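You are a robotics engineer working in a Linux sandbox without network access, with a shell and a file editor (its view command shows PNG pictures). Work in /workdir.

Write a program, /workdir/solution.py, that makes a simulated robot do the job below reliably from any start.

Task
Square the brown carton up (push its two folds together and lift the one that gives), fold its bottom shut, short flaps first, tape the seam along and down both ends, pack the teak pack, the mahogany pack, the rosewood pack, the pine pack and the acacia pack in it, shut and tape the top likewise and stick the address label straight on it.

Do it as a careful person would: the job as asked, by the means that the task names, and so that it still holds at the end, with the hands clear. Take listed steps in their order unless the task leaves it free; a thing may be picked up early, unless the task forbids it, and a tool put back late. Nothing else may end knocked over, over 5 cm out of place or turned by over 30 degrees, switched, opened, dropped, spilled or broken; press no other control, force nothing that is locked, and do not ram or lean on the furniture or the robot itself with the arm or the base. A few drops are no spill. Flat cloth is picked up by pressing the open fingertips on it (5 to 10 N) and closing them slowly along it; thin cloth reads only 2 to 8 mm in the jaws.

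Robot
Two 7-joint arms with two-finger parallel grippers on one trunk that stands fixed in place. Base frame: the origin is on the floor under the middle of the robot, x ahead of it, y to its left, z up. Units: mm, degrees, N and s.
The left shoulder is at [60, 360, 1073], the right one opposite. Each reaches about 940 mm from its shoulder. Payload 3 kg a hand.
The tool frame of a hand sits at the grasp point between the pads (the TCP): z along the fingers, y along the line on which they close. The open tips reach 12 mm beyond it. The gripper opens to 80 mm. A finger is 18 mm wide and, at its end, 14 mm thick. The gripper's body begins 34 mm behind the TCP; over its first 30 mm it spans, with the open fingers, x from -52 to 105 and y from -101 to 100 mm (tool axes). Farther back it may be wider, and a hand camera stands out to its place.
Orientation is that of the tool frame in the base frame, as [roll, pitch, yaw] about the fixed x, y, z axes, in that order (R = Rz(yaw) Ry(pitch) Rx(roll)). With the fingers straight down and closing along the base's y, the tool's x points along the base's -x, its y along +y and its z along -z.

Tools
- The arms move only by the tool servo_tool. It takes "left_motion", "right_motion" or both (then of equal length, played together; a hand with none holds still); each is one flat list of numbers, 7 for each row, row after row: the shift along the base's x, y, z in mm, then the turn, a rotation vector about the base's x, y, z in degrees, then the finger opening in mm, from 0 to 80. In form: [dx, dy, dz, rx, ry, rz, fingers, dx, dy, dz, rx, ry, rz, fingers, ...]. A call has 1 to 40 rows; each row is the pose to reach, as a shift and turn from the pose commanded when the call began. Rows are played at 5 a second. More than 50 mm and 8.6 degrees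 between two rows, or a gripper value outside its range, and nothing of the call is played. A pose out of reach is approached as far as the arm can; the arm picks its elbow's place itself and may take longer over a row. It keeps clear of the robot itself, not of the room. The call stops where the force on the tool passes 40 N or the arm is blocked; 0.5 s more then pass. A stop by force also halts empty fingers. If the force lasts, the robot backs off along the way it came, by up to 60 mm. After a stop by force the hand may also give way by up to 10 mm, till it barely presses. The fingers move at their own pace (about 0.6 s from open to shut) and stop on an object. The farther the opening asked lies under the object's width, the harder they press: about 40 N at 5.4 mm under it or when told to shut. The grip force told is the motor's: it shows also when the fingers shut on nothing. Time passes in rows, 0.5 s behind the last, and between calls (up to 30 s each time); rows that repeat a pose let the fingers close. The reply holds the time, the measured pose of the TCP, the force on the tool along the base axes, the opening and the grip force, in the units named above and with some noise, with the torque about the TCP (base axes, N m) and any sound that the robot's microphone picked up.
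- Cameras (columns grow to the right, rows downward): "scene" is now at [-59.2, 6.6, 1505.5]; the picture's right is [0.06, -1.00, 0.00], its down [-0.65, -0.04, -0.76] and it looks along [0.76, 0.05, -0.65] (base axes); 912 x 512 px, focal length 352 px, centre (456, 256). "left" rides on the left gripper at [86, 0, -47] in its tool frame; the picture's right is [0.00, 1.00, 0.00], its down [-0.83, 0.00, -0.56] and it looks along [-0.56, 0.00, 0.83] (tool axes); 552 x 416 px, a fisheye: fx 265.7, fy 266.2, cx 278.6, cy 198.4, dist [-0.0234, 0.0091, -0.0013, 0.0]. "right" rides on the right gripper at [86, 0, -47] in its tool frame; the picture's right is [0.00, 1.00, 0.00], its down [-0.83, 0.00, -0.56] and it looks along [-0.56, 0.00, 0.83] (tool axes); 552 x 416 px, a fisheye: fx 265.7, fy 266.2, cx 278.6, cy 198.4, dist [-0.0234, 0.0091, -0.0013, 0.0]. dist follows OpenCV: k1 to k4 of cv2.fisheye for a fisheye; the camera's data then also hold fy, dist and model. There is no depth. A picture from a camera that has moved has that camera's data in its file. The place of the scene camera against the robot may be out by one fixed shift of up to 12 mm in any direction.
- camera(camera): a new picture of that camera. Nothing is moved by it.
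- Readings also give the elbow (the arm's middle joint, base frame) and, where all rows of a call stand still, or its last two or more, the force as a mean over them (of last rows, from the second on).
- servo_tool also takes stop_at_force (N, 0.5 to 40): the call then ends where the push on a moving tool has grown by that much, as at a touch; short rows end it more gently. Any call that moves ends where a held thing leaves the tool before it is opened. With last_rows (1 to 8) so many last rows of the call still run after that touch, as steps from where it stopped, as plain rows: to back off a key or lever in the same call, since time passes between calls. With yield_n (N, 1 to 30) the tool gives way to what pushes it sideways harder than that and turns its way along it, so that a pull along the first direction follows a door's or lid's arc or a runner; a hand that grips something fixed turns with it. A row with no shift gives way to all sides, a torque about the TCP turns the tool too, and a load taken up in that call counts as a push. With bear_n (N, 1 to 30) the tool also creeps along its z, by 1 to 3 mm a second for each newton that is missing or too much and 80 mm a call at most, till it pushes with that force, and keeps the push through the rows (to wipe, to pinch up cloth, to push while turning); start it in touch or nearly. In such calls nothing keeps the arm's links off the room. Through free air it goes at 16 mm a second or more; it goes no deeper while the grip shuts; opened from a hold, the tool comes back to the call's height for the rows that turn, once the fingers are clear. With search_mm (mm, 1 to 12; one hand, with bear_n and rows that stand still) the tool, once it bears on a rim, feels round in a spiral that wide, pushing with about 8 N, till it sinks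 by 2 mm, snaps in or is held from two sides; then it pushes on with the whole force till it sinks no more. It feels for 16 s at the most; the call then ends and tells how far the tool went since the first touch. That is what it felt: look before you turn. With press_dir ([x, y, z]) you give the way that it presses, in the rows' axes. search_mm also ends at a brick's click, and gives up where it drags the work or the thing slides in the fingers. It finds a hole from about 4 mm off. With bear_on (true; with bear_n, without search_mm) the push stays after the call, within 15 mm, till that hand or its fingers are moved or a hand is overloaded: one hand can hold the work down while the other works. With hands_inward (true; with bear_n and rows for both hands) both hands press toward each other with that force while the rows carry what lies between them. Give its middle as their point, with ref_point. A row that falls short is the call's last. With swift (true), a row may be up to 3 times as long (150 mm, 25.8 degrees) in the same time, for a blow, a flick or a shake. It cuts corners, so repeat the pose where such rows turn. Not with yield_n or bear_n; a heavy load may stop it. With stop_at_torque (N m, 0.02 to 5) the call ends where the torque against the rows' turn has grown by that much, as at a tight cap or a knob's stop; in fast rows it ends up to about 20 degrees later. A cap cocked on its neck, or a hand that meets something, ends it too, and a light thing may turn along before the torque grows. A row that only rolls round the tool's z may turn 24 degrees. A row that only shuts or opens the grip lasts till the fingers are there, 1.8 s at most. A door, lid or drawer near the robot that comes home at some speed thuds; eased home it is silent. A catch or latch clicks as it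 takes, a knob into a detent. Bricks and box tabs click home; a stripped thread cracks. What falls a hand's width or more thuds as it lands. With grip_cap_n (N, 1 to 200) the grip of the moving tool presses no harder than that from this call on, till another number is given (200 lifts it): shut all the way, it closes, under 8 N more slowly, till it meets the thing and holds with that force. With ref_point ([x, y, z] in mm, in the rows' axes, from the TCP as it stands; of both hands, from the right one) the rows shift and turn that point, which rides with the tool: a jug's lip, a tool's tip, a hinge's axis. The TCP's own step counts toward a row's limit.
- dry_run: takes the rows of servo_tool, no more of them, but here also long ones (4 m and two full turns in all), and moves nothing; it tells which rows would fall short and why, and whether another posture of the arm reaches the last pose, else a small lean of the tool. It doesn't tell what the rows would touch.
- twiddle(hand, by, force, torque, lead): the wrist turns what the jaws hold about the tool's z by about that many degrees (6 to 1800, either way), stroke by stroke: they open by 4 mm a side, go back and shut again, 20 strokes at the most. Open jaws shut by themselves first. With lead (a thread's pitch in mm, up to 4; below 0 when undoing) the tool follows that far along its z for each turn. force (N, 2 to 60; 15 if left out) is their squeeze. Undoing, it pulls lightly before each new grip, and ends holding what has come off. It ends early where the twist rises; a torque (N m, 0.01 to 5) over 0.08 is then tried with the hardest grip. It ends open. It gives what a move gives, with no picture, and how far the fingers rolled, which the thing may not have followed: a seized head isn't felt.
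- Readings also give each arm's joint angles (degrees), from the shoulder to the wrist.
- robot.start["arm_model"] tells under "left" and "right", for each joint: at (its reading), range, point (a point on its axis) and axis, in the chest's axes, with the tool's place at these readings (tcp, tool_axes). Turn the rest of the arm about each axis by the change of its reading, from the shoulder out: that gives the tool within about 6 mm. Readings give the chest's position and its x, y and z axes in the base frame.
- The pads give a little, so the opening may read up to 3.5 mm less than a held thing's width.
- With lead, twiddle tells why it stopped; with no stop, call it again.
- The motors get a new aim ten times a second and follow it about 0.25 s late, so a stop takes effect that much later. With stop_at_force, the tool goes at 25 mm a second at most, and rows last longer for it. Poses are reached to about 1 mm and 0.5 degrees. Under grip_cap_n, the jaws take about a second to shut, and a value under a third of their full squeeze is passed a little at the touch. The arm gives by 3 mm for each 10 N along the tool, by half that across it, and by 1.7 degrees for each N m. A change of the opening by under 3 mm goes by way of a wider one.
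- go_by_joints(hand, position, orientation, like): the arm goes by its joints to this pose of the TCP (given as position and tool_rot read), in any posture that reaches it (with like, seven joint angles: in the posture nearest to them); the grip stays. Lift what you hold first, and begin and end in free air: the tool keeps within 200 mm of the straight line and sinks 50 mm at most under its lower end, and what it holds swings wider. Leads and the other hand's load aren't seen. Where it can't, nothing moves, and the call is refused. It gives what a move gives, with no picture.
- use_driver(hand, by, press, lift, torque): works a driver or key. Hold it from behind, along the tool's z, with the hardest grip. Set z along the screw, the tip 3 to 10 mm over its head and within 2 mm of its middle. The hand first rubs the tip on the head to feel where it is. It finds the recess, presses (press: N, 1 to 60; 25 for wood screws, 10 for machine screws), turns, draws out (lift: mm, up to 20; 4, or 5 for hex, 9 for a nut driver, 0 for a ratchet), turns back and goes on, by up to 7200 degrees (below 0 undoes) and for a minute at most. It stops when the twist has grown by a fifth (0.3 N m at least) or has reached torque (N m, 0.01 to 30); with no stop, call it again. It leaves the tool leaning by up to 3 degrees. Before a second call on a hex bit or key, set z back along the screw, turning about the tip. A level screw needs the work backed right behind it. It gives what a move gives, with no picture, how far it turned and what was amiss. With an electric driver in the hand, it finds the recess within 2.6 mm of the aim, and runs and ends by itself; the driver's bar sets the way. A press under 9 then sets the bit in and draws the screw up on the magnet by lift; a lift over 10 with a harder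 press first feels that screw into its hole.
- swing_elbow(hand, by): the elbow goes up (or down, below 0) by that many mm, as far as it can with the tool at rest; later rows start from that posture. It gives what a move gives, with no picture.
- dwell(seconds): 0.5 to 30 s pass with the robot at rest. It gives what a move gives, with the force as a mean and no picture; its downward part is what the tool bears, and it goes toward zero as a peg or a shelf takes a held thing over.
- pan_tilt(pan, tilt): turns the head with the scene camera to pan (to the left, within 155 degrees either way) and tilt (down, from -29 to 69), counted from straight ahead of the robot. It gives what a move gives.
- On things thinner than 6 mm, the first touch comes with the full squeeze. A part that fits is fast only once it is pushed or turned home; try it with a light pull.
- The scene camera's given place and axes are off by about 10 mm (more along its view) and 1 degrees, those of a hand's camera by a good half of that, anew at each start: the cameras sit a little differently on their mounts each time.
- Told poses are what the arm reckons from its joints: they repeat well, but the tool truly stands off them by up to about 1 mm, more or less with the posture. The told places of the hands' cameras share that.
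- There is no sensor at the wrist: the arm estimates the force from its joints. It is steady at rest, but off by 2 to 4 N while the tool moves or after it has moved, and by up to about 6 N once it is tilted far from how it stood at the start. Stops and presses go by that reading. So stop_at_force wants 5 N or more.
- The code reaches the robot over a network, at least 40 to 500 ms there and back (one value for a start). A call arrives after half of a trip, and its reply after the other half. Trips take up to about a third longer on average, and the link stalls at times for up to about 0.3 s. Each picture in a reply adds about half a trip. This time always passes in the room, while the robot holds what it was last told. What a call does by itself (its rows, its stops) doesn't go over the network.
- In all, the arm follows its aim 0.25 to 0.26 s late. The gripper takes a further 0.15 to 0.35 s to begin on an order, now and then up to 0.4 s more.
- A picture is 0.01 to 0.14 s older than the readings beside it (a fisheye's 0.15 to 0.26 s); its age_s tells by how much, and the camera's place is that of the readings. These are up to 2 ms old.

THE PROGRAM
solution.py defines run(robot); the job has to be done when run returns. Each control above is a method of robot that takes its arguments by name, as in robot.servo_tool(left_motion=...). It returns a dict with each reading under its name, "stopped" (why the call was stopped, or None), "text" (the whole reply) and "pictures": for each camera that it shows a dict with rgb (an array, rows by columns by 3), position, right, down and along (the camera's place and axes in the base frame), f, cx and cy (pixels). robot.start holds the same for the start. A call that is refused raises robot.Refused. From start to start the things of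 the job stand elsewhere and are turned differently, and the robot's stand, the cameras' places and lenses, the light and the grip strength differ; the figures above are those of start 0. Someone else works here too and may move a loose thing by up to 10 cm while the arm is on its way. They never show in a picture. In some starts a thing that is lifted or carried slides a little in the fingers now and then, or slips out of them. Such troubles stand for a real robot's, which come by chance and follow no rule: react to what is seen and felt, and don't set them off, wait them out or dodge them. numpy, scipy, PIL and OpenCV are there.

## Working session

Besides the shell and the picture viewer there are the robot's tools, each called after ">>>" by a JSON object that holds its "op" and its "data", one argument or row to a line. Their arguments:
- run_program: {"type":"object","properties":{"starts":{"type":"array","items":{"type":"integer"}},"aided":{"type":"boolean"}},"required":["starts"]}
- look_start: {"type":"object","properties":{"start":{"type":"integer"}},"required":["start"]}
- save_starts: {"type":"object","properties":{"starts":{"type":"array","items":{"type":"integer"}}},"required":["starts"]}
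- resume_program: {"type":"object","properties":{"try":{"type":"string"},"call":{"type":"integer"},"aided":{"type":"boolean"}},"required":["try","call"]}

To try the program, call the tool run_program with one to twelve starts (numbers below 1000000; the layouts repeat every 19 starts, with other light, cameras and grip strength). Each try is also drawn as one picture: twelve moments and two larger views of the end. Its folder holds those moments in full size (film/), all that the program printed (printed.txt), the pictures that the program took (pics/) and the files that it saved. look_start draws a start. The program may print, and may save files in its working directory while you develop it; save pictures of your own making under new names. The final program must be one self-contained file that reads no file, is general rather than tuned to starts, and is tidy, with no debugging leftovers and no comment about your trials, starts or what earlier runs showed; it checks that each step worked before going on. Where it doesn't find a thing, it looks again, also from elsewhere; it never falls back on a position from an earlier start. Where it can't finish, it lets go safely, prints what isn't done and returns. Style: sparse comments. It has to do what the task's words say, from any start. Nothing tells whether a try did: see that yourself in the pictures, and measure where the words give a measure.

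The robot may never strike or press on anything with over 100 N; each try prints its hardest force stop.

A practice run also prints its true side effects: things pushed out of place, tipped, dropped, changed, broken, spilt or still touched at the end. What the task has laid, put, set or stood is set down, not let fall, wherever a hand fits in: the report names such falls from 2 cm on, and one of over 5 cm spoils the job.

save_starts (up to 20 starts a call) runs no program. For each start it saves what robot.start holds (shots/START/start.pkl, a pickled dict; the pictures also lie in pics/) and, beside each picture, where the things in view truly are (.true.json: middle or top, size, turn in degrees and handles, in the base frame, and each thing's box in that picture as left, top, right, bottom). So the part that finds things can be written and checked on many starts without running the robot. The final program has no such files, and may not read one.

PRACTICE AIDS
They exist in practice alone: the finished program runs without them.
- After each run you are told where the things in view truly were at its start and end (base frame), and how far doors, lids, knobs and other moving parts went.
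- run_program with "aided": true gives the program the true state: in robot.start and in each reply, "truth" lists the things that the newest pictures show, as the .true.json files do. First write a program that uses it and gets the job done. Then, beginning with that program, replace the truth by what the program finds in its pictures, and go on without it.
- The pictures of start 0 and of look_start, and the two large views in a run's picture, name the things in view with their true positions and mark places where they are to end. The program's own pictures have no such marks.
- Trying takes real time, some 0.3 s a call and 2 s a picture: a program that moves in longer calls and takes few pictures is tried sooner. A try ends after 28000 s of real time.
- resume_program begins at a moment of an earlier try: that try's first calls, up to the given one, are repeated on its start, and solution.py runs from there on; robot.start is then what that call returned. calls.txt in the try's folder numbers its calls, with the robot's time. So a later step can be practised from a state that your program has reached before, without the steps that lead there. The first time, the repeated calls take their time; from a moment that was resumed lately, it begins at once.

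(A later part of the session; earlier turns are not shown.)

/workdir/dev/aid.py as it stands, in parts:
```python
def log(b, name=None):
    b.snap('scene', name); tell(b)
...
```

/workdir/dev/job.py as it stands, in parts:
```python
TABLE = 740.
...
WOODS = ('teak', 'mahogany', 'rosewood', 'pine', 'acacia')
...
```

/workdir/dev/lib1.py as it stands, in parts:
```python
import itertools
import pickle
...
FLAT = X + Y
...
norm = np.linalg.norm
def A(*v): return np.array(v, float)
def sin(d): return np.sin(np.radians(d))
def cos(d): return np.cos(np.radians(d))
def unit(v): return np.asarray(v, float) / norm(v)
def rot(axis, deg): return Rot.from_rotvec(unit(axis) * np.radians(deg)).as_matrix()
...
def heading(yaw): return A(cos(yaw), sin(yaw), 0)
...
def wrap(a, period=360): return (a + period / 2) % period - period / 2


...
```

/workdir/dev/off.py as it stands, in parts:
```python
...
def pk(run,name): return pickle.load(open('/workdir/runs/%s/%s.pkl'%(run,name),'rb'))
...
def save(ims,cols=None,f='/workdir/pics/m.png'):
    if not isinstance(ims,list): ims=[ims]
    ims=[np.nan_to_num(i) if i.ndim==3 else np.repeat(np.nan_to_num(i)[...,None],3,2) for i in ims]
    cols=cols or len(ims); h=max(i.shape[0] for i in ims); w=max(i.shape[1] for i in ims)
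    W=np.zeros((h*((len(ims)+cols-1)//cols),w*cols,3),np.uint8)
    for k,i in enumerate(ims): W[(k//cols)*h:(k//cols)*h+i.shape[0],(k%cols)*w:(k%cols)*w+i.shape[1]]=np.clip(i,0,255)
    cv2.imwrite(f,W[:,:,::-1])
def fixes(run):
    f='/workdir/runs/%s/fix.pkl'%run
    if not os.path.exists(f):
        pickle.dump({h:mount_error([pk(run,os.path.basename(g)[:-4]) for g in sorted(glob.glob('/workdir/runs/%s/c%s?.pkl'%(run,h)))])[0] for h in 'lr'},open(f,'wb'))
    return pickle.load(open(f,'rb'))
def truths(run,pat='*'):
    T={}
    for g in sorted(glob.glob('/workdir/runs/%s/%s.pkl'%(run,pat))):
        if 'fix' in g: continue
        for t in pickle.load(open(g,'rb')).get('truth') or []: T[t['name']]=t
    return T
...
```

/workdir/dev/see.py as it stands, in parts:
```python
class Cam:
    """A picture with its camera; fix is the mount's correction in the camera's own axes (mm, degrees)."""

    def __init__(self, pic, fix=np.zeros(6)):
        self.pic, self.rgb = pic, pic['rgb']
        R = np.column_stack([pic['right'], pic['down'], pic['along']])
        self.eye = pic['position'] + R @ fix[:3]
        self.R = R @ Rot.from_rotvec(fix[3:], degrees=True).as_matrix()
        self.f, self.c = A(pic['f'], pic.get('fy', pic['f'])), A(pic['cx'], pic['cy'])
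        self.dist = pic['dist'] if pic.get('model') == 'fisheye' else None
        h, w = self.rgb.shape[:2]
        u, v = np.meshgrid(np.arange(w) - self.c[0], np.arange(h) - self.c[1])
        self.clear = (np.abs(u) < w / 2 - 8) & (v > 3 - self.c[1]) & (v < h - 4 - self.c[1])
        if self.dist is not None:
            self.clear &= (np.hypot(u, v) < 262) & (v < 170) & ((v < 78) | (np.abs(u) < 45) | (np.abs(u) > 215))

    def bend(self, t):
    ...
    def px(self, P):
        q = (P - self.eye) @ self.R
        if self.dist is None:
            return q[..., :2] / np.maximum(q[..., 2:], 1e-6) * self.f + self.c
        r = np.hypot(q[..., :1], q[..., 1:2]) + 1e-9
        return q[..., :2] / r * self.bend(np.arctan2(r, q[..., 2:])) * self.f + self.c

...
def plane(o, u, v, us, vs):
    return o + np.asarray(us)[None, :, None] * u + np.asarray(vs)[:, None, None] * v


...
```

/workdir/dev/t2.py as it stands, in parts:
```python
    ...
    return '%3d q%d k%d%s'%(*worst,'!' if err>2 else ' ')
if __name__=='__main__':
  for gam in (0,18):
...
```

```bash
cd /workdir/dev; python3 - <<'EOF'
s=open('see.py').read()
s=s.replace('''    def __init__(self, pic, fix=np.zeros(6)):
        self.pic, self.rgb = pic, pic['rgb']
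''','''    def __init__(self, pic, fix=np.zeros(6), table=None):
        self.rgb, self.table = pic['rgb'], table
''')
s=s.replace('''        h, w = self.rgb.shape[:2]
        u, v = np.meshgrid(np.arange(w) - self.c[0], np.arange(h) - self.c[1])
        self.clear = (np.abs(u) < w / 2 - 8) & (v > 3 - self.c[1]) & (v < h - 4 - self.c[1])
        if self.dist is not None:
            self.clear &= (np.hypot(u, v) < 262) & (v < 170) & ((v < 78) | (np.abs(u) < 45) | (np.abs(u) > 215))
''','''
    @functools.cached_property
    def clear(self):
        """Where the picture isn't taken up by the lens's rim or the open fingers."""
        h, w = self.rgb.shape[:2]
        u, v = np.meshgrid(np.arange(w) - self.c[0], np.arange(h) - self.c[1])
        return (np.hypot(u, v) < 268) & (v < 170) & ((v < 78) | (np.abs(u) < 45) | (np.abs(u) > 215)) | (self.dist is None)

    @functools.cached_property
    def tint(self):
        """Log brightness, red over green and green over blue, all against the table's."""
        r, g, b = np.moveaxis(np.log((cv2.GaussianBlur(self.rgb.astype(np.float32), (0, 0), .6) + 8) / (self.table + 8)), 2, 0)
        return (r + g + b) / 3, r - g, g - b

    def like(self, colour):
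        return COLOURS[colour](*self.tint)
''')
s+='''

def table_colour(cams, y):
    seen = np.vstack([c.at(c.rgb, plane(A(570, y, TABLE), X, Y, range(0, 320, 5), range(-450, 450, 5))).reshape(-1, 3) for c in cams])
    seen = seen[np.argsort(seen.sum(1))][:np.isfinite(seen[:, 0]).sum()]
    return np.median(seen[len(seen) // 10:len(seen) // 2], 0)


def ramp(v, lo, hi): return np.clip((v - lo) / (hi - lo), 0, 1)
def hue(a0, b0, spread, least): return lambda l, a, b: np.exp(-((a - a0) ** 2 + (b - b0) ** 2) / (2 * spread ** 2)) * ramp(l, least - .35, least)


COLOURS = {
    'brown': lambda l, a, b: ramp(.5 * a + .87 * b, .07, .2) * ramp(b - a, -.3, -.1),
    'red': lambda l, a, b: ramp(a - b, .3, .65),
    'orange': lambda l, a, b: ramp(b, .4, .6),
    'white': hue(-.04, -.01, .1, .75),
    'teak': hue(.29, .51, .11, 0), 'mahogany': hue(.6, .27, .14, -.2), 'rosewood': hue(.34, -.14, .13, -.4),
    'pine': hue(.01, .19, .065, .7), 'acacia': hue(.125, .29, .07, .4),
}


class Part:
    """A block or disc of one colour, in its thing's axes, with heights above the table."""

    def __init__(self, colour, at, size, heights, disc=False):
        self.colour, self.at, self.half, self.disc = colour, A(*at), A(*size) / 2, disc
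        self.levels = sorted({TABLE + z for z in heights})

    def depth(self, u, v):
        """How far points lie within the footprint."""
        u, v = np.abs(u - self.at[0]), np.abs(v - self.at[1])
        return self.half[0] - np.hypot(u, v) if self.disc else np.minimum(self.half[0] - u, self.half[1] - v)

    def outline(self, eye):
        """Points of the outline as seen from the eye, and the edge's outward direction at each."""
        (a, b), lo, hi = self.half, self.levels[0], self.levels[-1]
        ring = [heading(t) * a for t in range(0, 360, 15)] if self.disc else [A(a, b, 0), A(-a, b, 0), A(-a, -b, 0), A(a, -b, 0)]
        ring = [p + A(*self.at, 0) for p in ring]
        sides = [(p, q, unit(np.cross(q - p, Z))) for p, q in zip(ring, ring[1:] + ring[:1])]
        edges = []
        for (p, q, n), (_, _, m) in zip(sides, sides[1:] + sides[:1]):
            faces = (eye - q) @ n > 0
            z = Z * (lo if faces else hi)
            edges.append((p + z, q + z, n))
            if hi > lo + 30 and faces != ((eye - q) @ m > 0):
                edges.append((q + Z * lo, q + Z * hi, m if faces else n))
        points, outs = [], []
        for p, q, n in edges:
            count = max(1, int(norm(q - p) / 7))
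            for t in (np.arange(count) + 1) / (count + 1):
                out = unit(np.cross(q - p, p + (q - p) * t - eye))
                points.append(p + (q - p) * t)
                outs.append(-out if out @ (p - np.mean(ring, 0) - Z * (lo + hi) / 2) < 0 else out)
        return np.array(points), np.array(outs)


def search(cams, parts, at, within, yaws, res=3.):
    """The place and turn at which every part's footprint best shows its colour; and how well, up to 1."""
    n = int(max(norm(np.abs(p.at) + p.half) for p in parts) / res) + 6
    xs, ys = (np.arange(-int(w / res) - n, int(w / res) + n + 1) * res for w in np.broadcast_to(within, 2))
    hulls = []
    for p in parts:
        seen = np.array([np.min([c.at(c.like(p.colour), plane(A(at[0], at[1], z), X, Y, xs, ys)) for z in p.levels], 0) for c in cams])
        count = np.isfinite(seen).sum(0)
        hulls.append(np.where(count, np.nansum(seen, 0) / np.maximum(count, 1), .3).astype(np.float32))
    u, v = np.meshgrid(*[np.arange(-n, n + 1) * res] * 2)
    best = (-1, None, None)
    for yaw in yaws:
        scores = []
        for p, hull in zip(parts, hulls):
            d = p.depth(u * cos(yaw) + v * sin(yaw), v * cos(yaw) - u * sin(yaw))
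            inside, ring = (d > 1) & (d < 30), (d < -1) & (d > -14)
            scores.append(cv2.matchTemplate(hull, (inside / inside.sum() - ring / ring.sum()).astype(np.float32), cv2.TM_CCORR))
        _, score, _, (i, j) = cv2.minMaxLoc((np.min(scores, 0) + np.mean(scores, 0)) / 2)
        best = max(best, (score, A(at[0] + xs[i + n], at[1] + ys[j + n], TABLE), yaw), key=lambda b: b[0])
    return best


def refine(cams, parts, at, yaw):
    """Draws the parts' outlines onto the edges in the pictures; also tells the share of the outline that fits."""
    maps = [(c, p, np.dstack([cv2.GaussianBlur(c.rgb.astype(np.float32), (0, 0), .7), c.like(p.colour)])) for c in cams for p in parts]
    for within in (9, 5, 3):
        Q, steps = rot(Z, yaw), np.arange(-2 * within - 6, 2 * within + 7) / 2
        rows, total = [], 0
        for c, p, image in maps:
            points, outs = (v @ Q.T for v in p.outline((c.eye - at * FLAT) @ Q))
            pixel = norm(points + at * FLAT - c.eye, axis=1) / c.f[0]
            across = c.at(image, (points + at * FLAT)[:, None] + outs[:, None] * (pixel[:, None] * steps)[..., None])
            for point, out, size, line in zip(points, outs, pixel, across):
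                if np.isfinite(line).all():
                    total += 1
                    slope, fall = norm(line[2:, :3] - line[:-2, :3], axis=1), line[:-12, 3] - line[12:, 3]
                    k = np.argmax(slope[5:-5] * fall)
                    if fall[k] > .35:
                        weight = np.maximum(slope[k + 3:k + 8] - slope[k + 5] / 2, 1e-6)
                        rows.append(A(*out[:2], np.cross(point, out)[2] * np.pi / 180, weight @ steps[k + 4:k + 9] / weight.sum() * size) / size)
        if len(rows) < 12:
            return at, yaw, 0.
        rows = np.array(rows)
        fit = least_squares(lambda x: np.r_[rows[:, :3] @ x - rows[:, 3], x / 10], np.zeros(3), loss='cauchy', f_scale=within / 5)
        at, yaw = at + A(*fit.x[:2], 0), yaw + fit.x[2]
    return at, yaw, (np.abs(fit.fun[:-3]) < 1.5).sum() / total


def carton(length, width, height): return [Part('brown', (0, 0), (length, width), (1, height))]
def pack_parts(wood): return [Part('white', (0, 0), (48, 46), [28])] + [Part(wood, (u, 0), (24, 46), [28]) for u in (-36, 36)]


FLAT_CARTON = [Part('brown', (0, 85), (273, 410), (2, 11))]
GUN = [Part('red', (-90, -17), (130, 22), (16, 42)), Part('red', (36, 11), (74, 74), [53], disc=True)]
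LABEL = [Part('white', (0, 0), (114, 76), [75])]
'''
s=s.replace("(0, 85), (273","(0, -85), (273")
open('see.py','w').write(s)
EOF
sed -i 's/^import itertools$/import functools\nimport itertools/' lib1.py
cat >> off.py <<'EOF'
_T={}
def cam(run,name,h):
    if (run,h) not in _T:
        names=['s0'] if h=='s' else [os.path.basename(g)[:-4] for g in sorted(glob.glob('/workdir/runs/%s/c%s?.pkl'%(run,h)))]
        fx=fixes(run).get(h,np.zeros(6)); cs=[Cam(pk(run,n),fx) for n in names]
        _T[run,h]=fx,table_colour(cs,cs[0].eye[1])
    return Cam(pk(run,name),*_T[run,h])
def draw(c,parts,at,yaw,s=2,crop=True):
    im=cv2.resize(c.rgb,None,fx=s,fy=s,interpolation=cv2.INTER_CUBIC); Q=rot(Z,yaw); U=[]
    for p in parts:
        for uv in c.px(p.outline((c.eye-at*FLAT)@Q)[0]@Q.T+at*FLAT):
            uv=(uv+.5)*s-.5; U.append(uv); cv2.circle(im,tuple(int(round(v)) for v in uv),1,(0,255,0),-1)
    lo=np.maximum(np.min(U,0)-30,0).astype(int); hi=(np.max(U,0)+30).astype(int)
    im=im[lo[1]:hi[1],lo[0]:hi[0]] if crop else im
    return im[::-1,::-1] if c.dist is not None else im
EOF
cat > t3.py <<'EOF'
exec(open('off.py').read())
ims=[]
def test(tag,cs,parts,at,within,yaws,t,dy,per,show=0):
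    t0=time.time(); sc,p,y=search(cs,parts,at,within,yaws); t1=time.time(); p2,y2,q=refine(cs,parts,p,y)
    T=A(*t['centre']); ty=t['yaw']+dy; Q=rot(Z,ty)
    print('%-14s s %.2f'%(tag,sc),((p-T)@Q)[:2],'%.1f'%wrap(y-ty,per),'| q %.2f'%q,((p2-T)@Q)[:2],'%.1f'%wrap(y2-ty,per),' %.1f+%.1fs'%(t1-t0,time.time()-t1))
    if show: ims.extend(draw(c,parts,p2,y2) for c in cs)
    return p2,y2
for r in ('057_start115','057_start124','057_start129','057_start130'):
    T=truths(r); S=[cam(r,'s0','s')]; sh=r.endswith('124')
    p,y=test('flat scene',S,FLAT_CARTON,A(720,50,0),(150,400),range(-40,41,4),T['brown carton'],90,180)
    test('flat',[cam(r,'fl','l'),cam(r,'fr','r')],FLAT_CARTON,p,120,range(-40,41,3),T['brown carton'],90,180,sh)
    p,y=test('gun scene',S,GUN,A(760,-200,0),(220,500),range(-180,180,6),T['red tape gun'],0,360)
    for n in ('g0','g1'): test(n,[cam(r,n,'r')],GUN,p,120,range(-180,180,5),T['red tape gun'],0,360,sh)
    p,y=test('label scene',S,LABEL,A(760,-400,0),(200,400),range(-90,90,6),T['address label'],90,180)
    if not r.endswith('130'): test('label',[cam(r,'l0','r')],LABEL,p,120,range(-90,90,5),T['address label'],90,180,sh)
    for w in WOODS:
        p,y=test(w+' scene',S,pack_parts(w),A(760,150,0),(220,550),range(-90,90,10),T[w+' pack'],0,180)
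        for n in ('p0','p1','cl1'):
            if os.path.exists('/workdir/runs/%s/%s.pkl'%(r,n)):
                c=cam(r,n,'l')
                if n=='cl1' and sh or norm((c.eye-p)[:2])<110: test('  '+n,[c],pack_parts(w),p,120,range(-90,90,8),T[w+' pack'],0,180,sh and n!='cl1')
save(ims,4)
EOF
python3 t3.py
```

```text
flat scene     s 0.81 [ -1.3 -20.4] 1.0 | q 0.59 [ -6.5 -20.3] 2.2  0.1+0.1s
flat           s 0.80 [ 1.8 -0.8] -1.0 | q 0.76 [-0.9 -1.7] 0.6  0.1+0.1s
gun scene      s 0.84 [ -3.6 -16.9] -2.0 | q 1.00 [ -2.3 -16. ] -1.2  0.2+0.1s
g0             s 0.90 [ 1.1 -4.1] -2.0 | q 0.92 [ 3.  -3.2] -1.3  0.2+0.0s
g1             s 0.72 [ 4.2 -1.2] -2.0 | q 0.72 [ 3.4 -0.5] -0.2  0.2+0.0s
label scene    s 0.87 [-9.7 -7.2] 1.0 | q 1.00 [-8.9 -6.8] -0.3  0.0+0.0s
label          s 0.90 [ 0.7 -1.9] 1.0 | q 0.75 [ 0.5 -0.3] 0.5  0.0+0.0s
teak scene     s 0.62 [28.4  6. ] 0.0 | q 0.73 [26.9 10.6] -0.6  0.0+0.1s
  p0           s 0.83 [-1.6 -0.5] -2.0 | q 0.70 [-0.5 -1.4] -0.2  0.0+0.0s
  cl1          s 0.80 [1.3 0. ] -2.0 | q 1.00 [-0.4 -0.4] -0.1  0.0+0.0s
mahogany scene s 0.68 [ -2.9 -26. ] -3.0 | q 0.88 [ -0.9 -26.1] -0.4  0.0+0.1s
  p0           s 0.38 [-0.   4.5] 1.0 | q 0.85 [-1.   3.8] 0.1  0.0+0.0s
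  p1           s 0.76 [-0.7  1.6] 1.0 | q 0.77 [-0.2  2.4] 0.3  0.0+0.0s
  cl1          s 0.86 [-0.7  1.6] 1.0 | q 1.00 [0.3 0.9] 0.3  0.0+0.0s
rosewood scene s 0.60 [20.3 14.6] -2.0 | q 0.73 [19.2 17.6] 0.3  0.0+0.1s
  p1           s 0.85 [-2.1  1. ] 2.0 | q 0.83 [-1.4 -1.1] -0.1  0.0+0.0s
pine scene     s 0.47 [  2.7 -25.9] 6.0 | q 0.75 [  0.9 -27.6] -0.4  0.0+0.1s
acacia scene   s 0.62 [22.6 19.7] 1.0 | q 0.77 [21.1 20.9] 0.3  0.0+0.1s
flat scene     s 0.64 [-2.9 -9.8] -1.0 | q 0.70 [-11.  -10.2] 1.2  0.1+0.1s
flat           s 0.80 [ 1.7 -2.2] 0.0 | q 0.60 [ 0.7 -0.5] -0.1  0.1+0.1s
gun scene      s 0.81 [-11.6  -8.5] -2.0 | q 0.97 [-11.   -6.4] -0.2  0.2+0.1s
g0             s 0.88 [ 3.3 -2.1] 0.0 | q 0.82 [ 1.9 -1. ] 0.1  0.2+0.0s
g1             s 0.74 [ 7.2 -0.3] 0.0 | q 0.72 [ 5.8 -0.4] -0.1  0.2+0.0s
label scene    s 0.80 [-10.2  -7.7] -2.0 | q 1.00 [-10.5  -7.4] -0.6  0.0+0.0s
label          s 0.77 [ 2.6 -0.1] -3.0 | q 0.50 [ 1.8 -0.1] -0.6  0.0+0.0s
teak scene     s 0.63 [-13.5   4.3] 3.0 | q 0.72 [-11.7  -2.1] -0.4  0.0+0.1s
  p0           s 0.83 [ 1.6 -0.6] -3.0 | q 0.92 [0.8 0.3] 0.1  0.0+0.0s
  p1           s 0.09 [16.3 48.4] -67.0 | q 0.00 [16.3 48.4] -67.0  0.0+0.0s
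  cl1          s 0.81 [-0.9 -2.2] -3.0 | q 1.00 [-0.3 -0. ] 0.2  0.0+0.0s
mahogany scene s 0.63 [-8.3 21.1] 3.0 | q 0.80 [-7.7 12.7] -0.8  0.0+0.1s
  cl1          s 0.74 [0.3 1.9] -3.0 | q 0.73 [-0.9 -1.2] -0.1  0.0+0.0s
rosewood scene s 0.63 [-5.4 16.6] -1.0 | q 0.75 [-4.3 15.1] -1.0  0.0+0.1s
  cl1          s 0.74 [0.8 2.7] -1.0 | q 0.73 [ 0.5 -0.6] -0.1  0.0+0.0s
pine scene     s 0.53 [-15.2   3.5] 2.0 | q 0.67 [-15.8   2.9] 0.5  0.0+0.1s
  cl1          s 0.62 [ 3.3 28.9] -4.0 | q 0.55 [ 2.5 31.8] -7.9  0.0+0.0s
acacia scene   s 0.63 [-10.7   1.3] -5.0 | q 0.82 [-11.3   0.2] -0.1  0.0+0.1s
  p1           s 0.82 [1.  0.4] 3.0 | q 0.70 [0.1 0.4] 0.2  0.0+0.0s
  cl1          s 0.80 [-1.9 -0.4] 3.0 | q 0.95 [-0.3 -0. ] 0.4  0.0+0.0s
flat scene     s 0.57 [22.9 22.4] 1.0 | q 0.85 [13.9 24.1] 2.0  0.1+0.1s
flat           s 0.82 [ 1.6 -1.6] 1.0 | q 0.69 [-2.5  0.9] 0.9  0.1+0.1s
gun scene      s 0.83 [19.1 26.7] 2.0 | q 1.00 [20.4 27.4] 1.1  0.2+0.1s
g0             s 0.90 [ 0.4 -0.3] 2.0 | q 0.91 [1.1 0. ] 0.0  0.2+0.0s
g1             s 0.75 [3.3 2.8] 2.0 | q 0.82 [-0.   0.6] -0.1  0.2+0.0s
label scene    s 0.74 [ 0.  29.2] 2.0 | q 1.00 [-1.2 29.1] 1.6  0.0+0.0s
label          s 0.86 [1.8 1. ] -2.0 | q 0.73 [-0.7  0.8] 0.3  0.0+0.0s
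teak scene     s 0.63 [-20.   15.6] 3.0 | q 0.83 [-21.1  22. ] 1.7  0.0+0.1s
  p0           s 0.88 [-0.7  0.1] 1.0 | q 0.90 [0.  0.4] 0.5  0.0+0.0s
mahogany scene s 0.63 [ 14.2 -20.7] -1.0 | q 0.73 [ 15.1 -23.4] 1.1  0.0+0.1s
  cl1          s 0.88 [ 0.5 -0.5] -3.0 | q 1.00 [1.1 0.1] -0.2  0.0+0.0s
rosewood scene s 0.54 [28.8  4.1] 2.0 | q 0.78 [30.8  2.4] 2.8  0.0+0.1s
pine scene     s 0.56 [-32.6  -0.6] -1.0 | q 0.65 [-34.5  -2.9] 0.9  0.0+0.1s
acacia scene   s 0.57 [-20.5  21.1] -6.0 | q 0.77 [-19.8  30.3] -0.3  0.0+0.1s
flat scene     s 0.72 [-10.    5.5] 1.0 | q 0.72 [-14.4   6. ] 1.7  0.1+0.1s
flat           s 0.83 [ 1.8 -0.5] -1.0 | q 0.74 [-0.   0.9] 0.1  0.1+0.1s
gun scene      s 0.80 [-8.6  8.6] 4.0 | q 0.95 [-6.   5.8] 0.7  0.2+0.1s
g0             s 0.98 [ 1.4 -2.1] 0.0 | q 0.77 [ 1.1 -0.2] 0.6  0.2+0.0s
g1             s 0.74 [ 4.4 -1.5] 0.0 | q 0.68 [ 3.2 -0.8] 0.2  0.2+0.0s
label scene    s 0.77 [-5.3  7.2] 4.0 | q 1.00 [-4.3  8.1] 1.3  0.0+0.0s
teak scene     s 0.65 [15.8 15.5] 3.0 | q 0.77 [14.4  9.7] 1.0  0.0+0.1s
  p0           s 0.82 [-1.8 -2.3] -3.0 | q 0.70 [-1.4 -0.8] 0.4  0.0+0.0s
  cl1          s 0.50 [ 0.9 -3.7] -3.0 | q 1.00 [ 0.1 -0.8] 0.4  0.0+0.0s
mahogany scene s 0.70 [10.5 19.5] 0.0 | q 0.82 [11.1 17.6] 0.3  0.0+0.1s
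rosewood scene s 0.64 [ -4.5 -28.8] 7.0 | q 0.73 [ -5.1 -22.9] 0.9  0.0+0.1s
pine scene     s 0.50 [ 3.9 18.2] -6.0 | q 0.55 [ 2.9 20.2] 0.7  0.0+0.1s
acacia scene   s 0.63 [ -3.  -23.1] -2.0 | q 0.78 [ -3.4 -19.3] 0.8  0.0+0.1s
  cl1          s 0.86 [ 0.5 -2.2] -2.0 | q 0.80 [ 0.1 -3. ] -0.1  0.0+0.0s
```

View /workdir/pics/m.png

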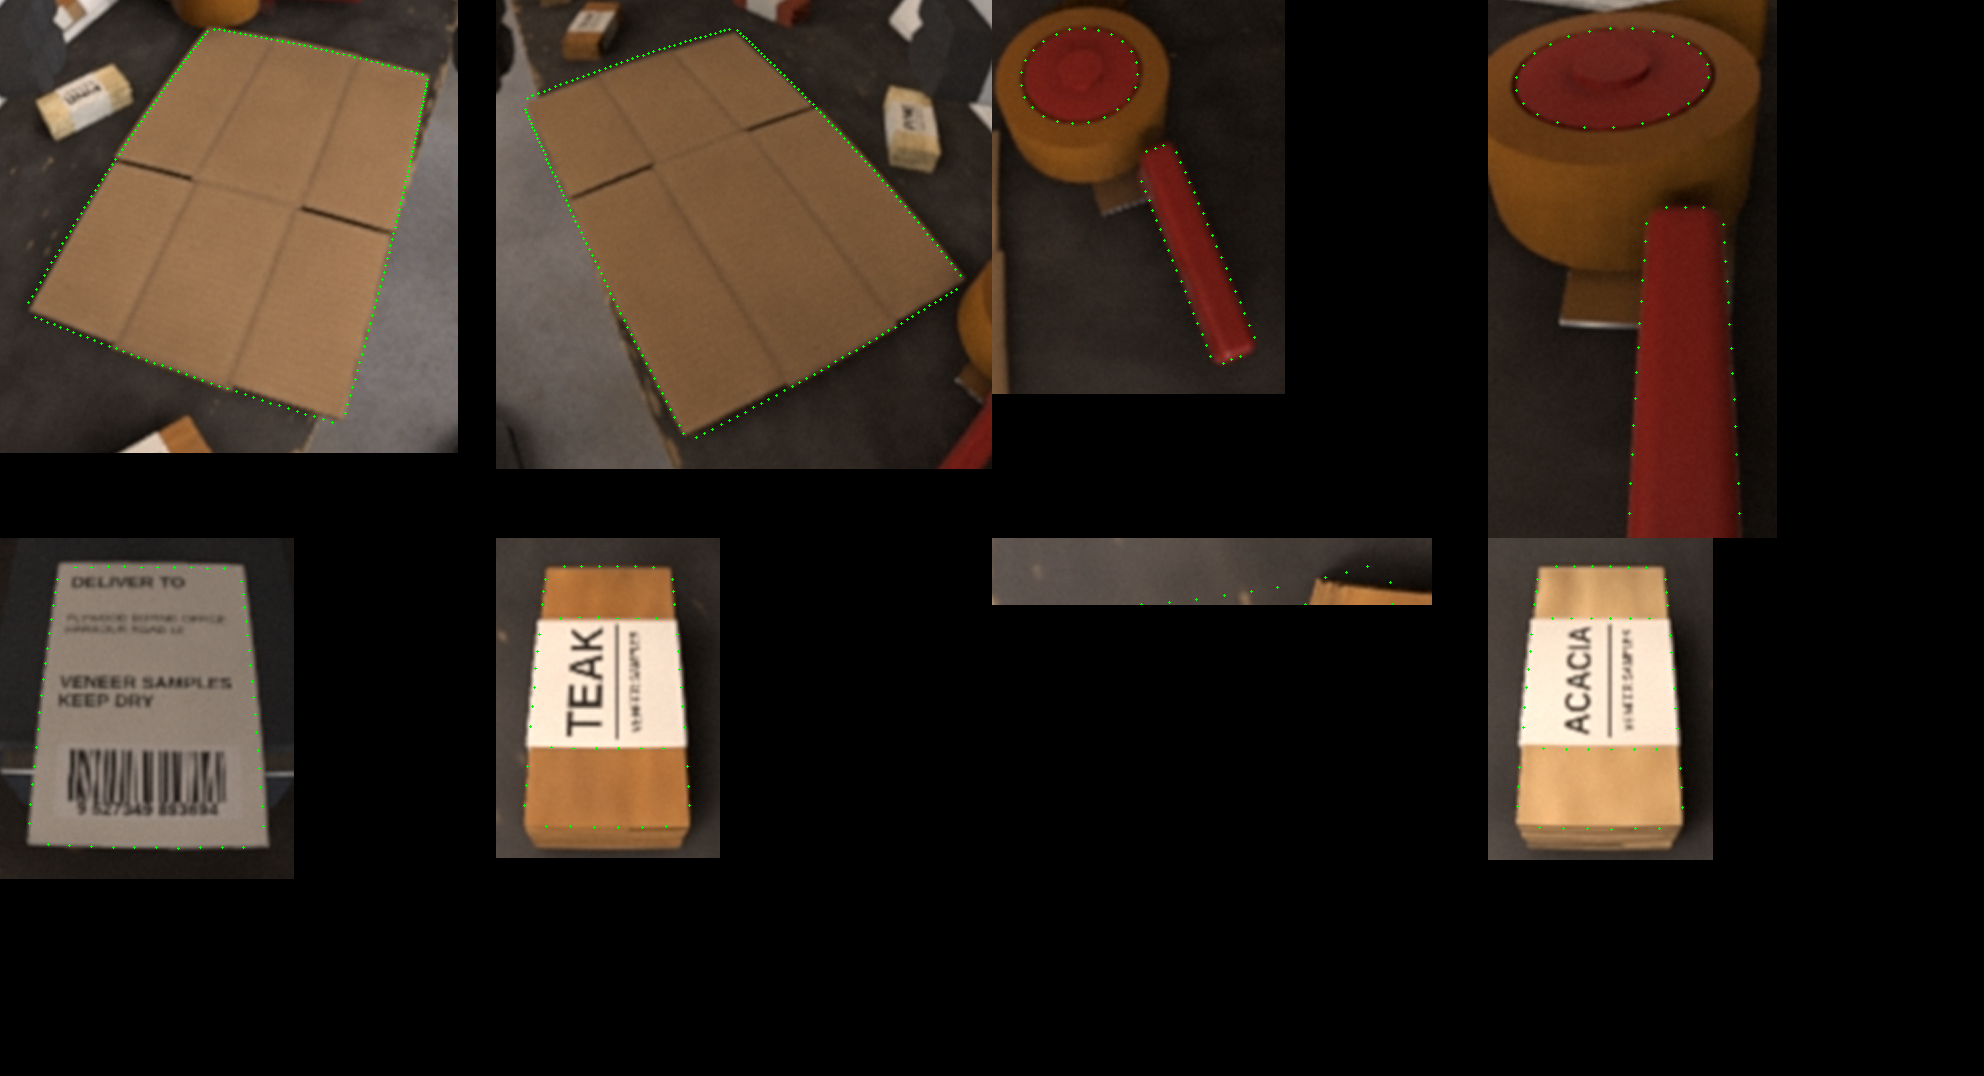

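```bash
cd /workdir/dev; cat > t4.py <<'EOF'
exec(open('off.py').read())
np.set_printoptions(precision=2)
def edges(c,p,at,yaw,within=4):
    image=np.dstack([cv2.GaussianBlur(c.rgb.astype(np.float32), (0, 0), .7), c.like(p.colour)])
    Q, steps = rot(Z, yaw), np.arange(-2 * within - 6, 2 * within + 7) / 2
    P0,O0=p.outline((c.eye - at * FLAT) @ Q); points,outs=P0@Q.T+at*FLAT,O0@Q.T
    pixel = norm(points - c.eye, axis=1) / c.f[0]
    across = c.at(image, points[:, None] + outs[:, None] * (pixel[:, None] * steps)[..., None]); R=[]
    for p0,o0,size,line in zip(P0,O0,pixel,across):
        if np.isfinite(line).all():
            slope, fall = norm(line[2:, :3] - line[:-2, :3], axis=1), line[:-12, 3] - line[12:, 3]
            k = np.argmax(slope[5:-5] * fall)
            if fall[k] > .35:
                weight = np.maximum(slope[k + 3:k + 8] - slope[k + 5] / 2, 1e-6)
                R.append(np.r_[p0,o0,weight @ steps[k + 4:k + 9] / weight.sum() * size,size])
    return np.array(R).reshape(-1,8)
def jac(p,E):
    d=E[:,:2]-p.at; o=E[:,3:6]; top=E[:,2]>p.levels[-1]-.01; bot=(E[:,2]<p.levels[0]+.01)&~top
    if p.disc: su=(d*o[:,:2]).sum(1)/norm(d,axis=1); sv=su*0
    else: su=o[:,0]*np.sign(d[:,0])*(np.abs(d[:,0])>p.half[0]-.01); sv=o[:,1]*np.sign(d[:,1])*(np.abs(d[:,1])>p.half[1]-.01)
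    return np.c_[o[:,0],o[:,1],su,sv,o[:,2]*top,o[:,2]*bot]
def solve(tag,p,E):
    J=jac(p,E)/E[:,7:]; y=E[:,6]/E[:,7]
    f=least_squares(lambda x:np.r_[J@x-y,x/30],np.zeros(6),loss='cauchy',f_scale=.7)
    print('%-12s'%tag,len(E),'du dv dhu dhv dtop dbot',f.x,'med %.2f -> %.2f'%(np.median(np.abs(y)),np.median(np.abs(f.fun))))
if __name__=='__main__':
  runs=('057_start115','057_start124','057_start129','057_start130')
  R=['cr%d'%i for i in range(7)]+['g0','g1','l0','fr']; L=['cl%d'%i for i in range(7)]+['p0','p1','fl']
  for tag,p,name,dy,V in (('handle',GUN[0],'red tape gun',0,R),('hub',GUN[1],'red tape gun',0,R),('label',LABEL[0],'address label',90,R),('band',pack_parts('teak')[0],'teak pack',0,L),('band2',pack_parts('teak')[0],'mahogany pack',0,L),('flat',FLAT_CARTON[0],'brown carton',90,['fl','fr','cl1','cr1','cl0','cr0'])):
    al=[]
    for r in runs:
        t=truths(r)[name]
        E=np.vstack([edges(cam(r,n,'r' if n in R else 'l'),p,A(*t['centre']),t['yaw']+dy) for n in V if os.path.exists('/workdir/runs/%s/%s.pkl'%(r,n))]); al.append(E)
        if tag in('hub','label','band'): solve('   '+r[-3:],p,E)
    solve(tag,p,np.vstack(al))
EOF
python3 t4.py
```

```text
handle       1464 du dv dhu dhv dtop dbot [ 1.3  -0.66 -0.11 -0.17  1.87  1.52] med 0.90 -> 0.50
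   115       154 du dv dhu dhv dtop dbot [ 1.25 -2.59  1.29  0.    2.29  0.  ] med 1.66 -> 0.12
   124       150 du dv dhu dhv dtop dbot [-1.17 -1.78  1.02  0.    3.87  0.  ] med 1.46 -> 0.24
   129       167 du dv dhu dhv dtop dbot [-0.38 -0.9   1.52  0.    1.56  0.  ] med 0.80 -> 0.25
   130       158 du dv dhu dhv dtop dbot [-1.92 -1.78  1.09  0.    4.67  0.  ] med 1.27 -> 0.21
hub          629 du dv dhu dhv dtop dbot [-0.79 -1.79  1.23  0.    3.26  0.  ] med 1.27 -> 0.40
   115       291 du dv dhu dhv dtop dbot [ 0.92 -0.82  0.53  0.54  1.65  0.  ] med 1.15 -> 0.22
   124       306 du dv dhu dhv dtop dbot [ 0.76 -0.74  0.52  0.71  2.    0.  ] med 1.10 -> 0.19
   129       401 du dv dhu dhv dtop dbot [-1.5   0.27  0.53  0.26  2.18  0.  ] med 0.61 -> 0.16
   130       152 du dv dhu dhv dtop dbot [-2.35  1.11  0.59  0.23  3.12  0.  ] med 0.47 -> 0.12
label        1150 du dv dhu dhv dtop dbot [ 0.35 -0.44  0.7   0.52  1.52  0.  ] med 0.88 -> 0.42
   115       228 du dv dhu dhv dtop dbot [ 0.24 -0.27 -0.93  0.39  2.07  0.  ] med 0.70 -> 0.12
   124       215 du dv dhu dhv dtop dbot [-0.62  0.39 -0.8   0.54  1.81  0.  ] med 0.59 -> 0.14
   129       132 du dv dhu dhv dtop dbot [-1.21  0.12 -0.79 -0.2   1.53  0.  ] med 0.85 -> 0.15
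   130       207 du dv dhu dhv dtop dbot [-0.17 -0.62 -1.03  0.28  3.01  0.  ] med 0.65 -> 0.24
band         782 du dv dhu dhv dtop dbot [-0.48 -0.17 -0.81  0.51  1.2   0.  ] med 0.67 -> 0.31
band2        680 du dv dhu dhv dtop dbot [ 0.14  0.56 -0.8   0.68  1.77  0.  ] med 0.68 -> 0.39
flat         3177 du dv dhu dhv dtop dbot [ 0.45 -1.51  0.8  -2.72  0.17  0.45] med 1.12 -> 0.87
```

```bash
cd /workdir/dev; cat > t5.py <<'EOF'
exec(open('t4.py').read().split("if __name__")[0])
runs=('057_start115','057_start124','057_start129','057_start130')
R=['cr%d'%i for i in range(7)]+['g0','g1','l0','fr']; L=['cl%d'%i for i in range(7)]+['p0','p1','fl']
band=Part('white',(0,0),(46.6,46.8),[28]); hub=Part('red',(36,9.5),(76.4,76.4),[54.5],True); lab=Part('white',(0,0),(114.6,76.6),[75.3])
for r in runs:
  T=truths(r)
  for h,V in (('l',L),('r',R)):
    J=[];y=[]
    for n in V:
        if not os.path.exists('/workdir/runs/%s/%s.pkl'%(r,n)): continue
        c=cam(r,n,h)
        for p,name,dy in [(band,w+' pack',0) for w in WOODS]+[(lab,'address label',90),(FLAT_CARTON[0],'brown carton',90),(hub,'red tape gun',0)]:
            t=T[name]; at=A(*t['centre']); Q=rot(Z,t['yaw']+dy)
            if norm((at-c.eye)[:2])>400: continue
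            E=edges(c,p,at,t['yaw']+dy)
            if name=='brown carton': E=E[np.abs(E[:,0])>136][::3]
            P=E[:,:3]@Q.T+at*FLAT; O=E[:,3:6]@Q.T
            J.append(-np.c_[O@c.R,np.cross(P-c.eye,O)@c.R*np.pi/180]/E[:,7:]); y.append(E[:,6]/E[:,7])
    J=np.vstack(J); y=np.concatenate(y)
    f=least_squares(lambda x:J@x-y,np.zeros(6),loss='cauchy',f_scale=.7)
    print(r[-3:],h,len(y),fixes(r)[h],'delta',f.x,'med %.2f -> %.2f'%(np.median(np.abs(y)),np.median(np.abs(f.fun))))
EOF
python3 t5.py
```

```text
115 l 980 [ 3.05  3.81 -7.32 -0.37  0.06 -0.29] delta [-1.94 -2.44  0.42 -0.41  0.22  0.1 ] med 0.65 -> 0.40
115 r 637 [ 4.09 -4.    4.74 -0.12  0.36 -0.  ] delta [ 1.   -1.62  1.52 -0.14 -0.07  0.09] med 1.01 -> 0.46
124 l 706 [-1.42 -3.09  2.85 -0.62 -0.25 -0.2 ] delta [-0.97 -0.69  0.86 -0.12  0.2   0.06] med 0.56 -> 0.44
124 r 700 [ 0.05 -1.51  5.03  0.79 -0.55 -0.31] delta [ 0.42 -2.79  1.18 -0.36  0.04 -0.07] med 0.97 -> 0.50
129 l 904 [ 4.59 -5.29 -6.85  0.08 -0.03 -0.47] delta [-0.84 -0.97  0.52 -0.21  0.01  0.23] med 0.80 -> 0.47
129 r 752 [ 3.8  -0.79 -7.42  0.26  0.14 -0.1 ] delta [-0.12  0.33  1.07 -0.06 -0.07  0.03] med 0.62 -> 0.35
130 l 872 [ 3.26  3.53 12.19  0.12 -0.05  0.06] delta [ 0.03 -1.44  0.78 -0.18 -0.03 -0.02] med 0.54 -> 0.43
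130 r 480 [ 4.49 -0.36  0.23  0.03  0.11 -0.55] delta [ 0.97 -1.59  1.59 -0.2  -0.18 -0.06] med 0.59 -> 0.50
```

```bash
cd /workdir
cut -c1-135 runs/039_start6/printed.txt | grep -v "^   (old" | head -48 | sed -E 's/ gap.*//' ; echo ....; grep -A2 -E "^(long 90|long 45|held|rolled|down t=[0-9.]*$)" runs/043_start6/printed.txt runs/056_start6/printed.txt runs/049_start6/printed.txt -h | sed -E 's/ gap.*//' | cut -c1-100
```

```text
[730.  15. 740.] 0.0 (array([ 744., -363.,  769.]), 5.0)
squeeze t=10.5
    l [732.3 143.4 753.8] err [ 2.3 14.3  0.1] 1.1 F [-2.7 25.2  1. ]
    r [ 722.2 -281.9  758.3] err [  0.2 -15.2  -0.2] 0.7 F [ -0.1 -27.4   3.8]
open t=16.5
    l [729.9  53.9 755. ] err [-0.1  1.4 -0.4] 0.2 F [-0.9  4.2 -1.2]
    r [ 722.3 -281.1  905.8] err [ 0.3 -1.4  0.4] 0.2 F [ 1.1 -5.8  1.9]
    T: C [730.0, -79.0, 744.0] yaw -90.0 tilt 1; in [686.0, -80.0, 831.0] -90.0; left wall 66
    T: C [730.0, 10.0, 742.0] yaw -90.0 tilt 0; in [686.0, 10.0, 828.0] -90.0; left wall 10
    T: C [730.0, 11.0, 742.0] yaw -90.0 tilt 0; in [686.0, 10.0, 828.0] -90.0; left wall 8
lifted t=37.8
    l [729.9  17.9 793.7] err [-0.1  0.1 -0.1] 0.4 F [-2.1  0.2 -3.2]
    r [ 730.3 -215.1  926.7] err [ 0.3 -0.6  6.5] 0.5 F [ 3.2 -2.8 10. ]
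    T: C [731.0, -114.0, 767.0] yaw -90.0 tilt 12; in [686.0, -132.0, 851.0] -90.0; left wall 100
over t=47.2
    r [729.5 -97.4 874.2] err [-0.5 -0.  -0.6] 0.3 F [ 2.6 -1.5  2. ]
    T: C [731.0, -110.0, 742.0] yaw -90.0 tilt 0; in [686.0, -110.0, 828.0] -90.0
    T: C [731.0, -109.0, 742.0] yaw -90.0 tilt 0; in [686.0, -109.0, 828.0] -90.0; left wall 94
    T: C [731.0, -106.0, 742.0] yaw -90.0 tilt 0; in [686.0, -106.0, 828.0] -90.0; left wall 94
[ 731. -106.  740.] 0.0
held t=76.3
    l [735.9  23.3 880.3] err [ 1.8  6.1 -0.2] 0.5 F [-1.6  9.8  2.7]
    r [ 734.3 -251.9  880.8] err [ 0.2 -6.7  0.3] 0.4 F [ 2.8 -9.  -0.8]
    T: C [732.0, -112.0, 742.0] yaw -91.0 tilt 0; in [687.0, -112.0, 828.0] -91.0; left wall 89
rolled t=80.3
    l [729.   84.5 888.3] err [ 2.   6.3 -0.6] 0.0 F [-0.2  8.4 -0.8]
    r [ 727.7 -191.1  888.2] err [ 0.7 -6.9 -0.7] 0.4 F [ 2.9 -9.2 -3.8]
    T: C [589.0, -53.0, 888.0] yaw -90.0 tilt 88; in [674.0, -53.0, 935.0] -90.0; left wall 90
down t=82.0
    l [729.1  84.5 873.1] err [2.1 6.3 0.2] 0.2 F [0.5 9.2 1.2]
    r [ 728.3 -190.7  873.3] err [ 1.3 -6.5  0.4] 0.4 F [ 2.9 -8.8  0. ]
    T: C [589.0, -53.0, 876.0] yaw -90.0 tilt 90; in [676.0, -53.0, 921.0] -90.0; left wall 90
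short t=98.5
    l [701.   91.5 905.6] err [-1.  -4.3  0.3] 0.2 F [-0.3 -6.6  0.4]
    r [ 701.5 -197.3  905. ] err [-0.5  4.5 -0.3] 0.5 F [ 0.9  7.9 -0.8]
    T: C [588.0, -53.0, 876.0] yaw -90.0 tilt 90; in [675.0, -53.0, 921.0] -90.0; left B 154; left wall 90
    T: C [589.0, -53.0, 876.0] yaw -90.0 tilt 90; in [676.0, -53.0, 921.0] -90.0; left B 91; left wall 90; right B 90
pinch t=111.0
    l [588.9 -53.2 993.2] err [-0.1 -0.2  0.2] 0.2 F [ 0.1  0.4 -0.5]
    T: C [675.0, 39.0, 876.0] yaw -180.0 tilt 90; front T 1; in [675.0, -47.0, 921.0] -180.0; left B 91; left wall 90; right B 90
long ready t=122.4
    l [675.2  73.3 994.3] err [ 0.2 -0.2 -0.6] 0.3 F [-0.5  0.4 -0.2]
    r [ 675.3 -167.7  995.1] err [ 0.3 -0.2  0.2] 0.2 F [ 3.1  1.2 -1.3]
long 45 t=125.4
    l [676.1  10.6 980.8] err [1.1 3.4 0.7] 0.2 F [ 0.1  9.  -0.4]
    r [ 675.9 -104.6  981.2] err [ 0.9 -3.4  1.1] 0.1 F [ 3.2 -8.3 -0.4]
    T: C [676.0, 40.0, 876.0] yaw -180.0 tilt 90; back B 44; front B 43; front T 1; in [676.0, -47.0, 921.0] -180.0; left B 91; left wa
long 90 t=129.2
....
held t=361.3
    l [677.1  87.  879.8] err [ 1.3  5.8 -0.2] 0.3 F [-1.7  9.1  1.6]
    r [ 680.9 -187.9  879.8] err [ 0.5 -6.8 -0.2] 0.5 F [  3.6 -11.2  -0.8]
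--
rolled t=365.3
    l [723.5  87.1 839.9] err [ 1.5  5.9 -0.5] 0.2 F [-1.2  8.6 -0.5]
    r [ 723.1 -188.3  839.7] err [ 1.1 -7.1 -0.7] 0.3 F [ 2.9 -9.5 -1.7]
--
down t=367.1
    l [723.8  87.9 824.5] err [1.8 6.7 0.1] 0.2 F [-1.   9.7  1.6]
    r [ 723.9 -187.3  827.7] err [ 1.9 -6.1  3.3] 0.4 F [ 3.3 -8.6  4.5]
--
held t=380.9
    l [696.8  86.8 879.9] err [ 1.7  5.6 -0.6] 0.2 F [-0.6  8.2  1.4]
    r [ 695.8 -188.2  880.6] err [ 0.7 -7.   0.1] 0.4 F [ 1.9 -9.8  0.1]
--
rolled t=384.9
    l [728.6  87.2 829.5] err [ 1.6  6.  -0.7] 0.6 F [-1.6  9.1  0.2]
    r [ 727.6 -188.2  829.7] err [ 0.6 -7.  -0.5] 0.1 F [ 2.8 -8.  -1.4]
--
down t=386.7
    l [729.   87.3 816.2] err [2.  6.1 2. ] 0.4 F [-0.3  8.8  5.8]
    r [ 728.4 -188.3  817.9] err [ 1.4 -7.1  3.7] 0.3 F [ 1.1 -9.5  6.8]
--
long 45 t=641.5
    l [677.7   9.1 896.4] err [0.7 2.9 1.1] 0.2 F [-1.2  6.5  2.4]
    r [ 677.7 -104.9  896. ] err [ 0.7 -2.7  0.7] 0.3 F [ 3.3 -5.9  0.8]
--
long 90 t=645.3
    l [678.  -11.7 859.8] err [1.  1.3 5.5] 0.2 F [-0.5  4.4  9.5]
    r [678.2 -84.3 859.5] err [ 1.2 -1.3  5.2] 0.3 F [ 2.  -4.1  9.3]
--
long 45 t=672.8
    l [677.2   9.2 896.7] err [1.2 3.  1.4] 0.1 F [0.9 7.2 1.3]
    r [ 676.8 -105.2  895.6] err [ 0.8 -3.   0.3] 0.2 F [ 3.4 -6.6  0.2]
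--
long 90 t=676.5
    l [676.9 -11.9 859.7] err [0.9 1.1 5.4] 0.3 F [-1.5  6.5  8.7]
    r [677.3 -84.6 859.5] err [ 1.3 -1.6  5.2] 0.2 F [ 1.4 -4.6  8.6]
```

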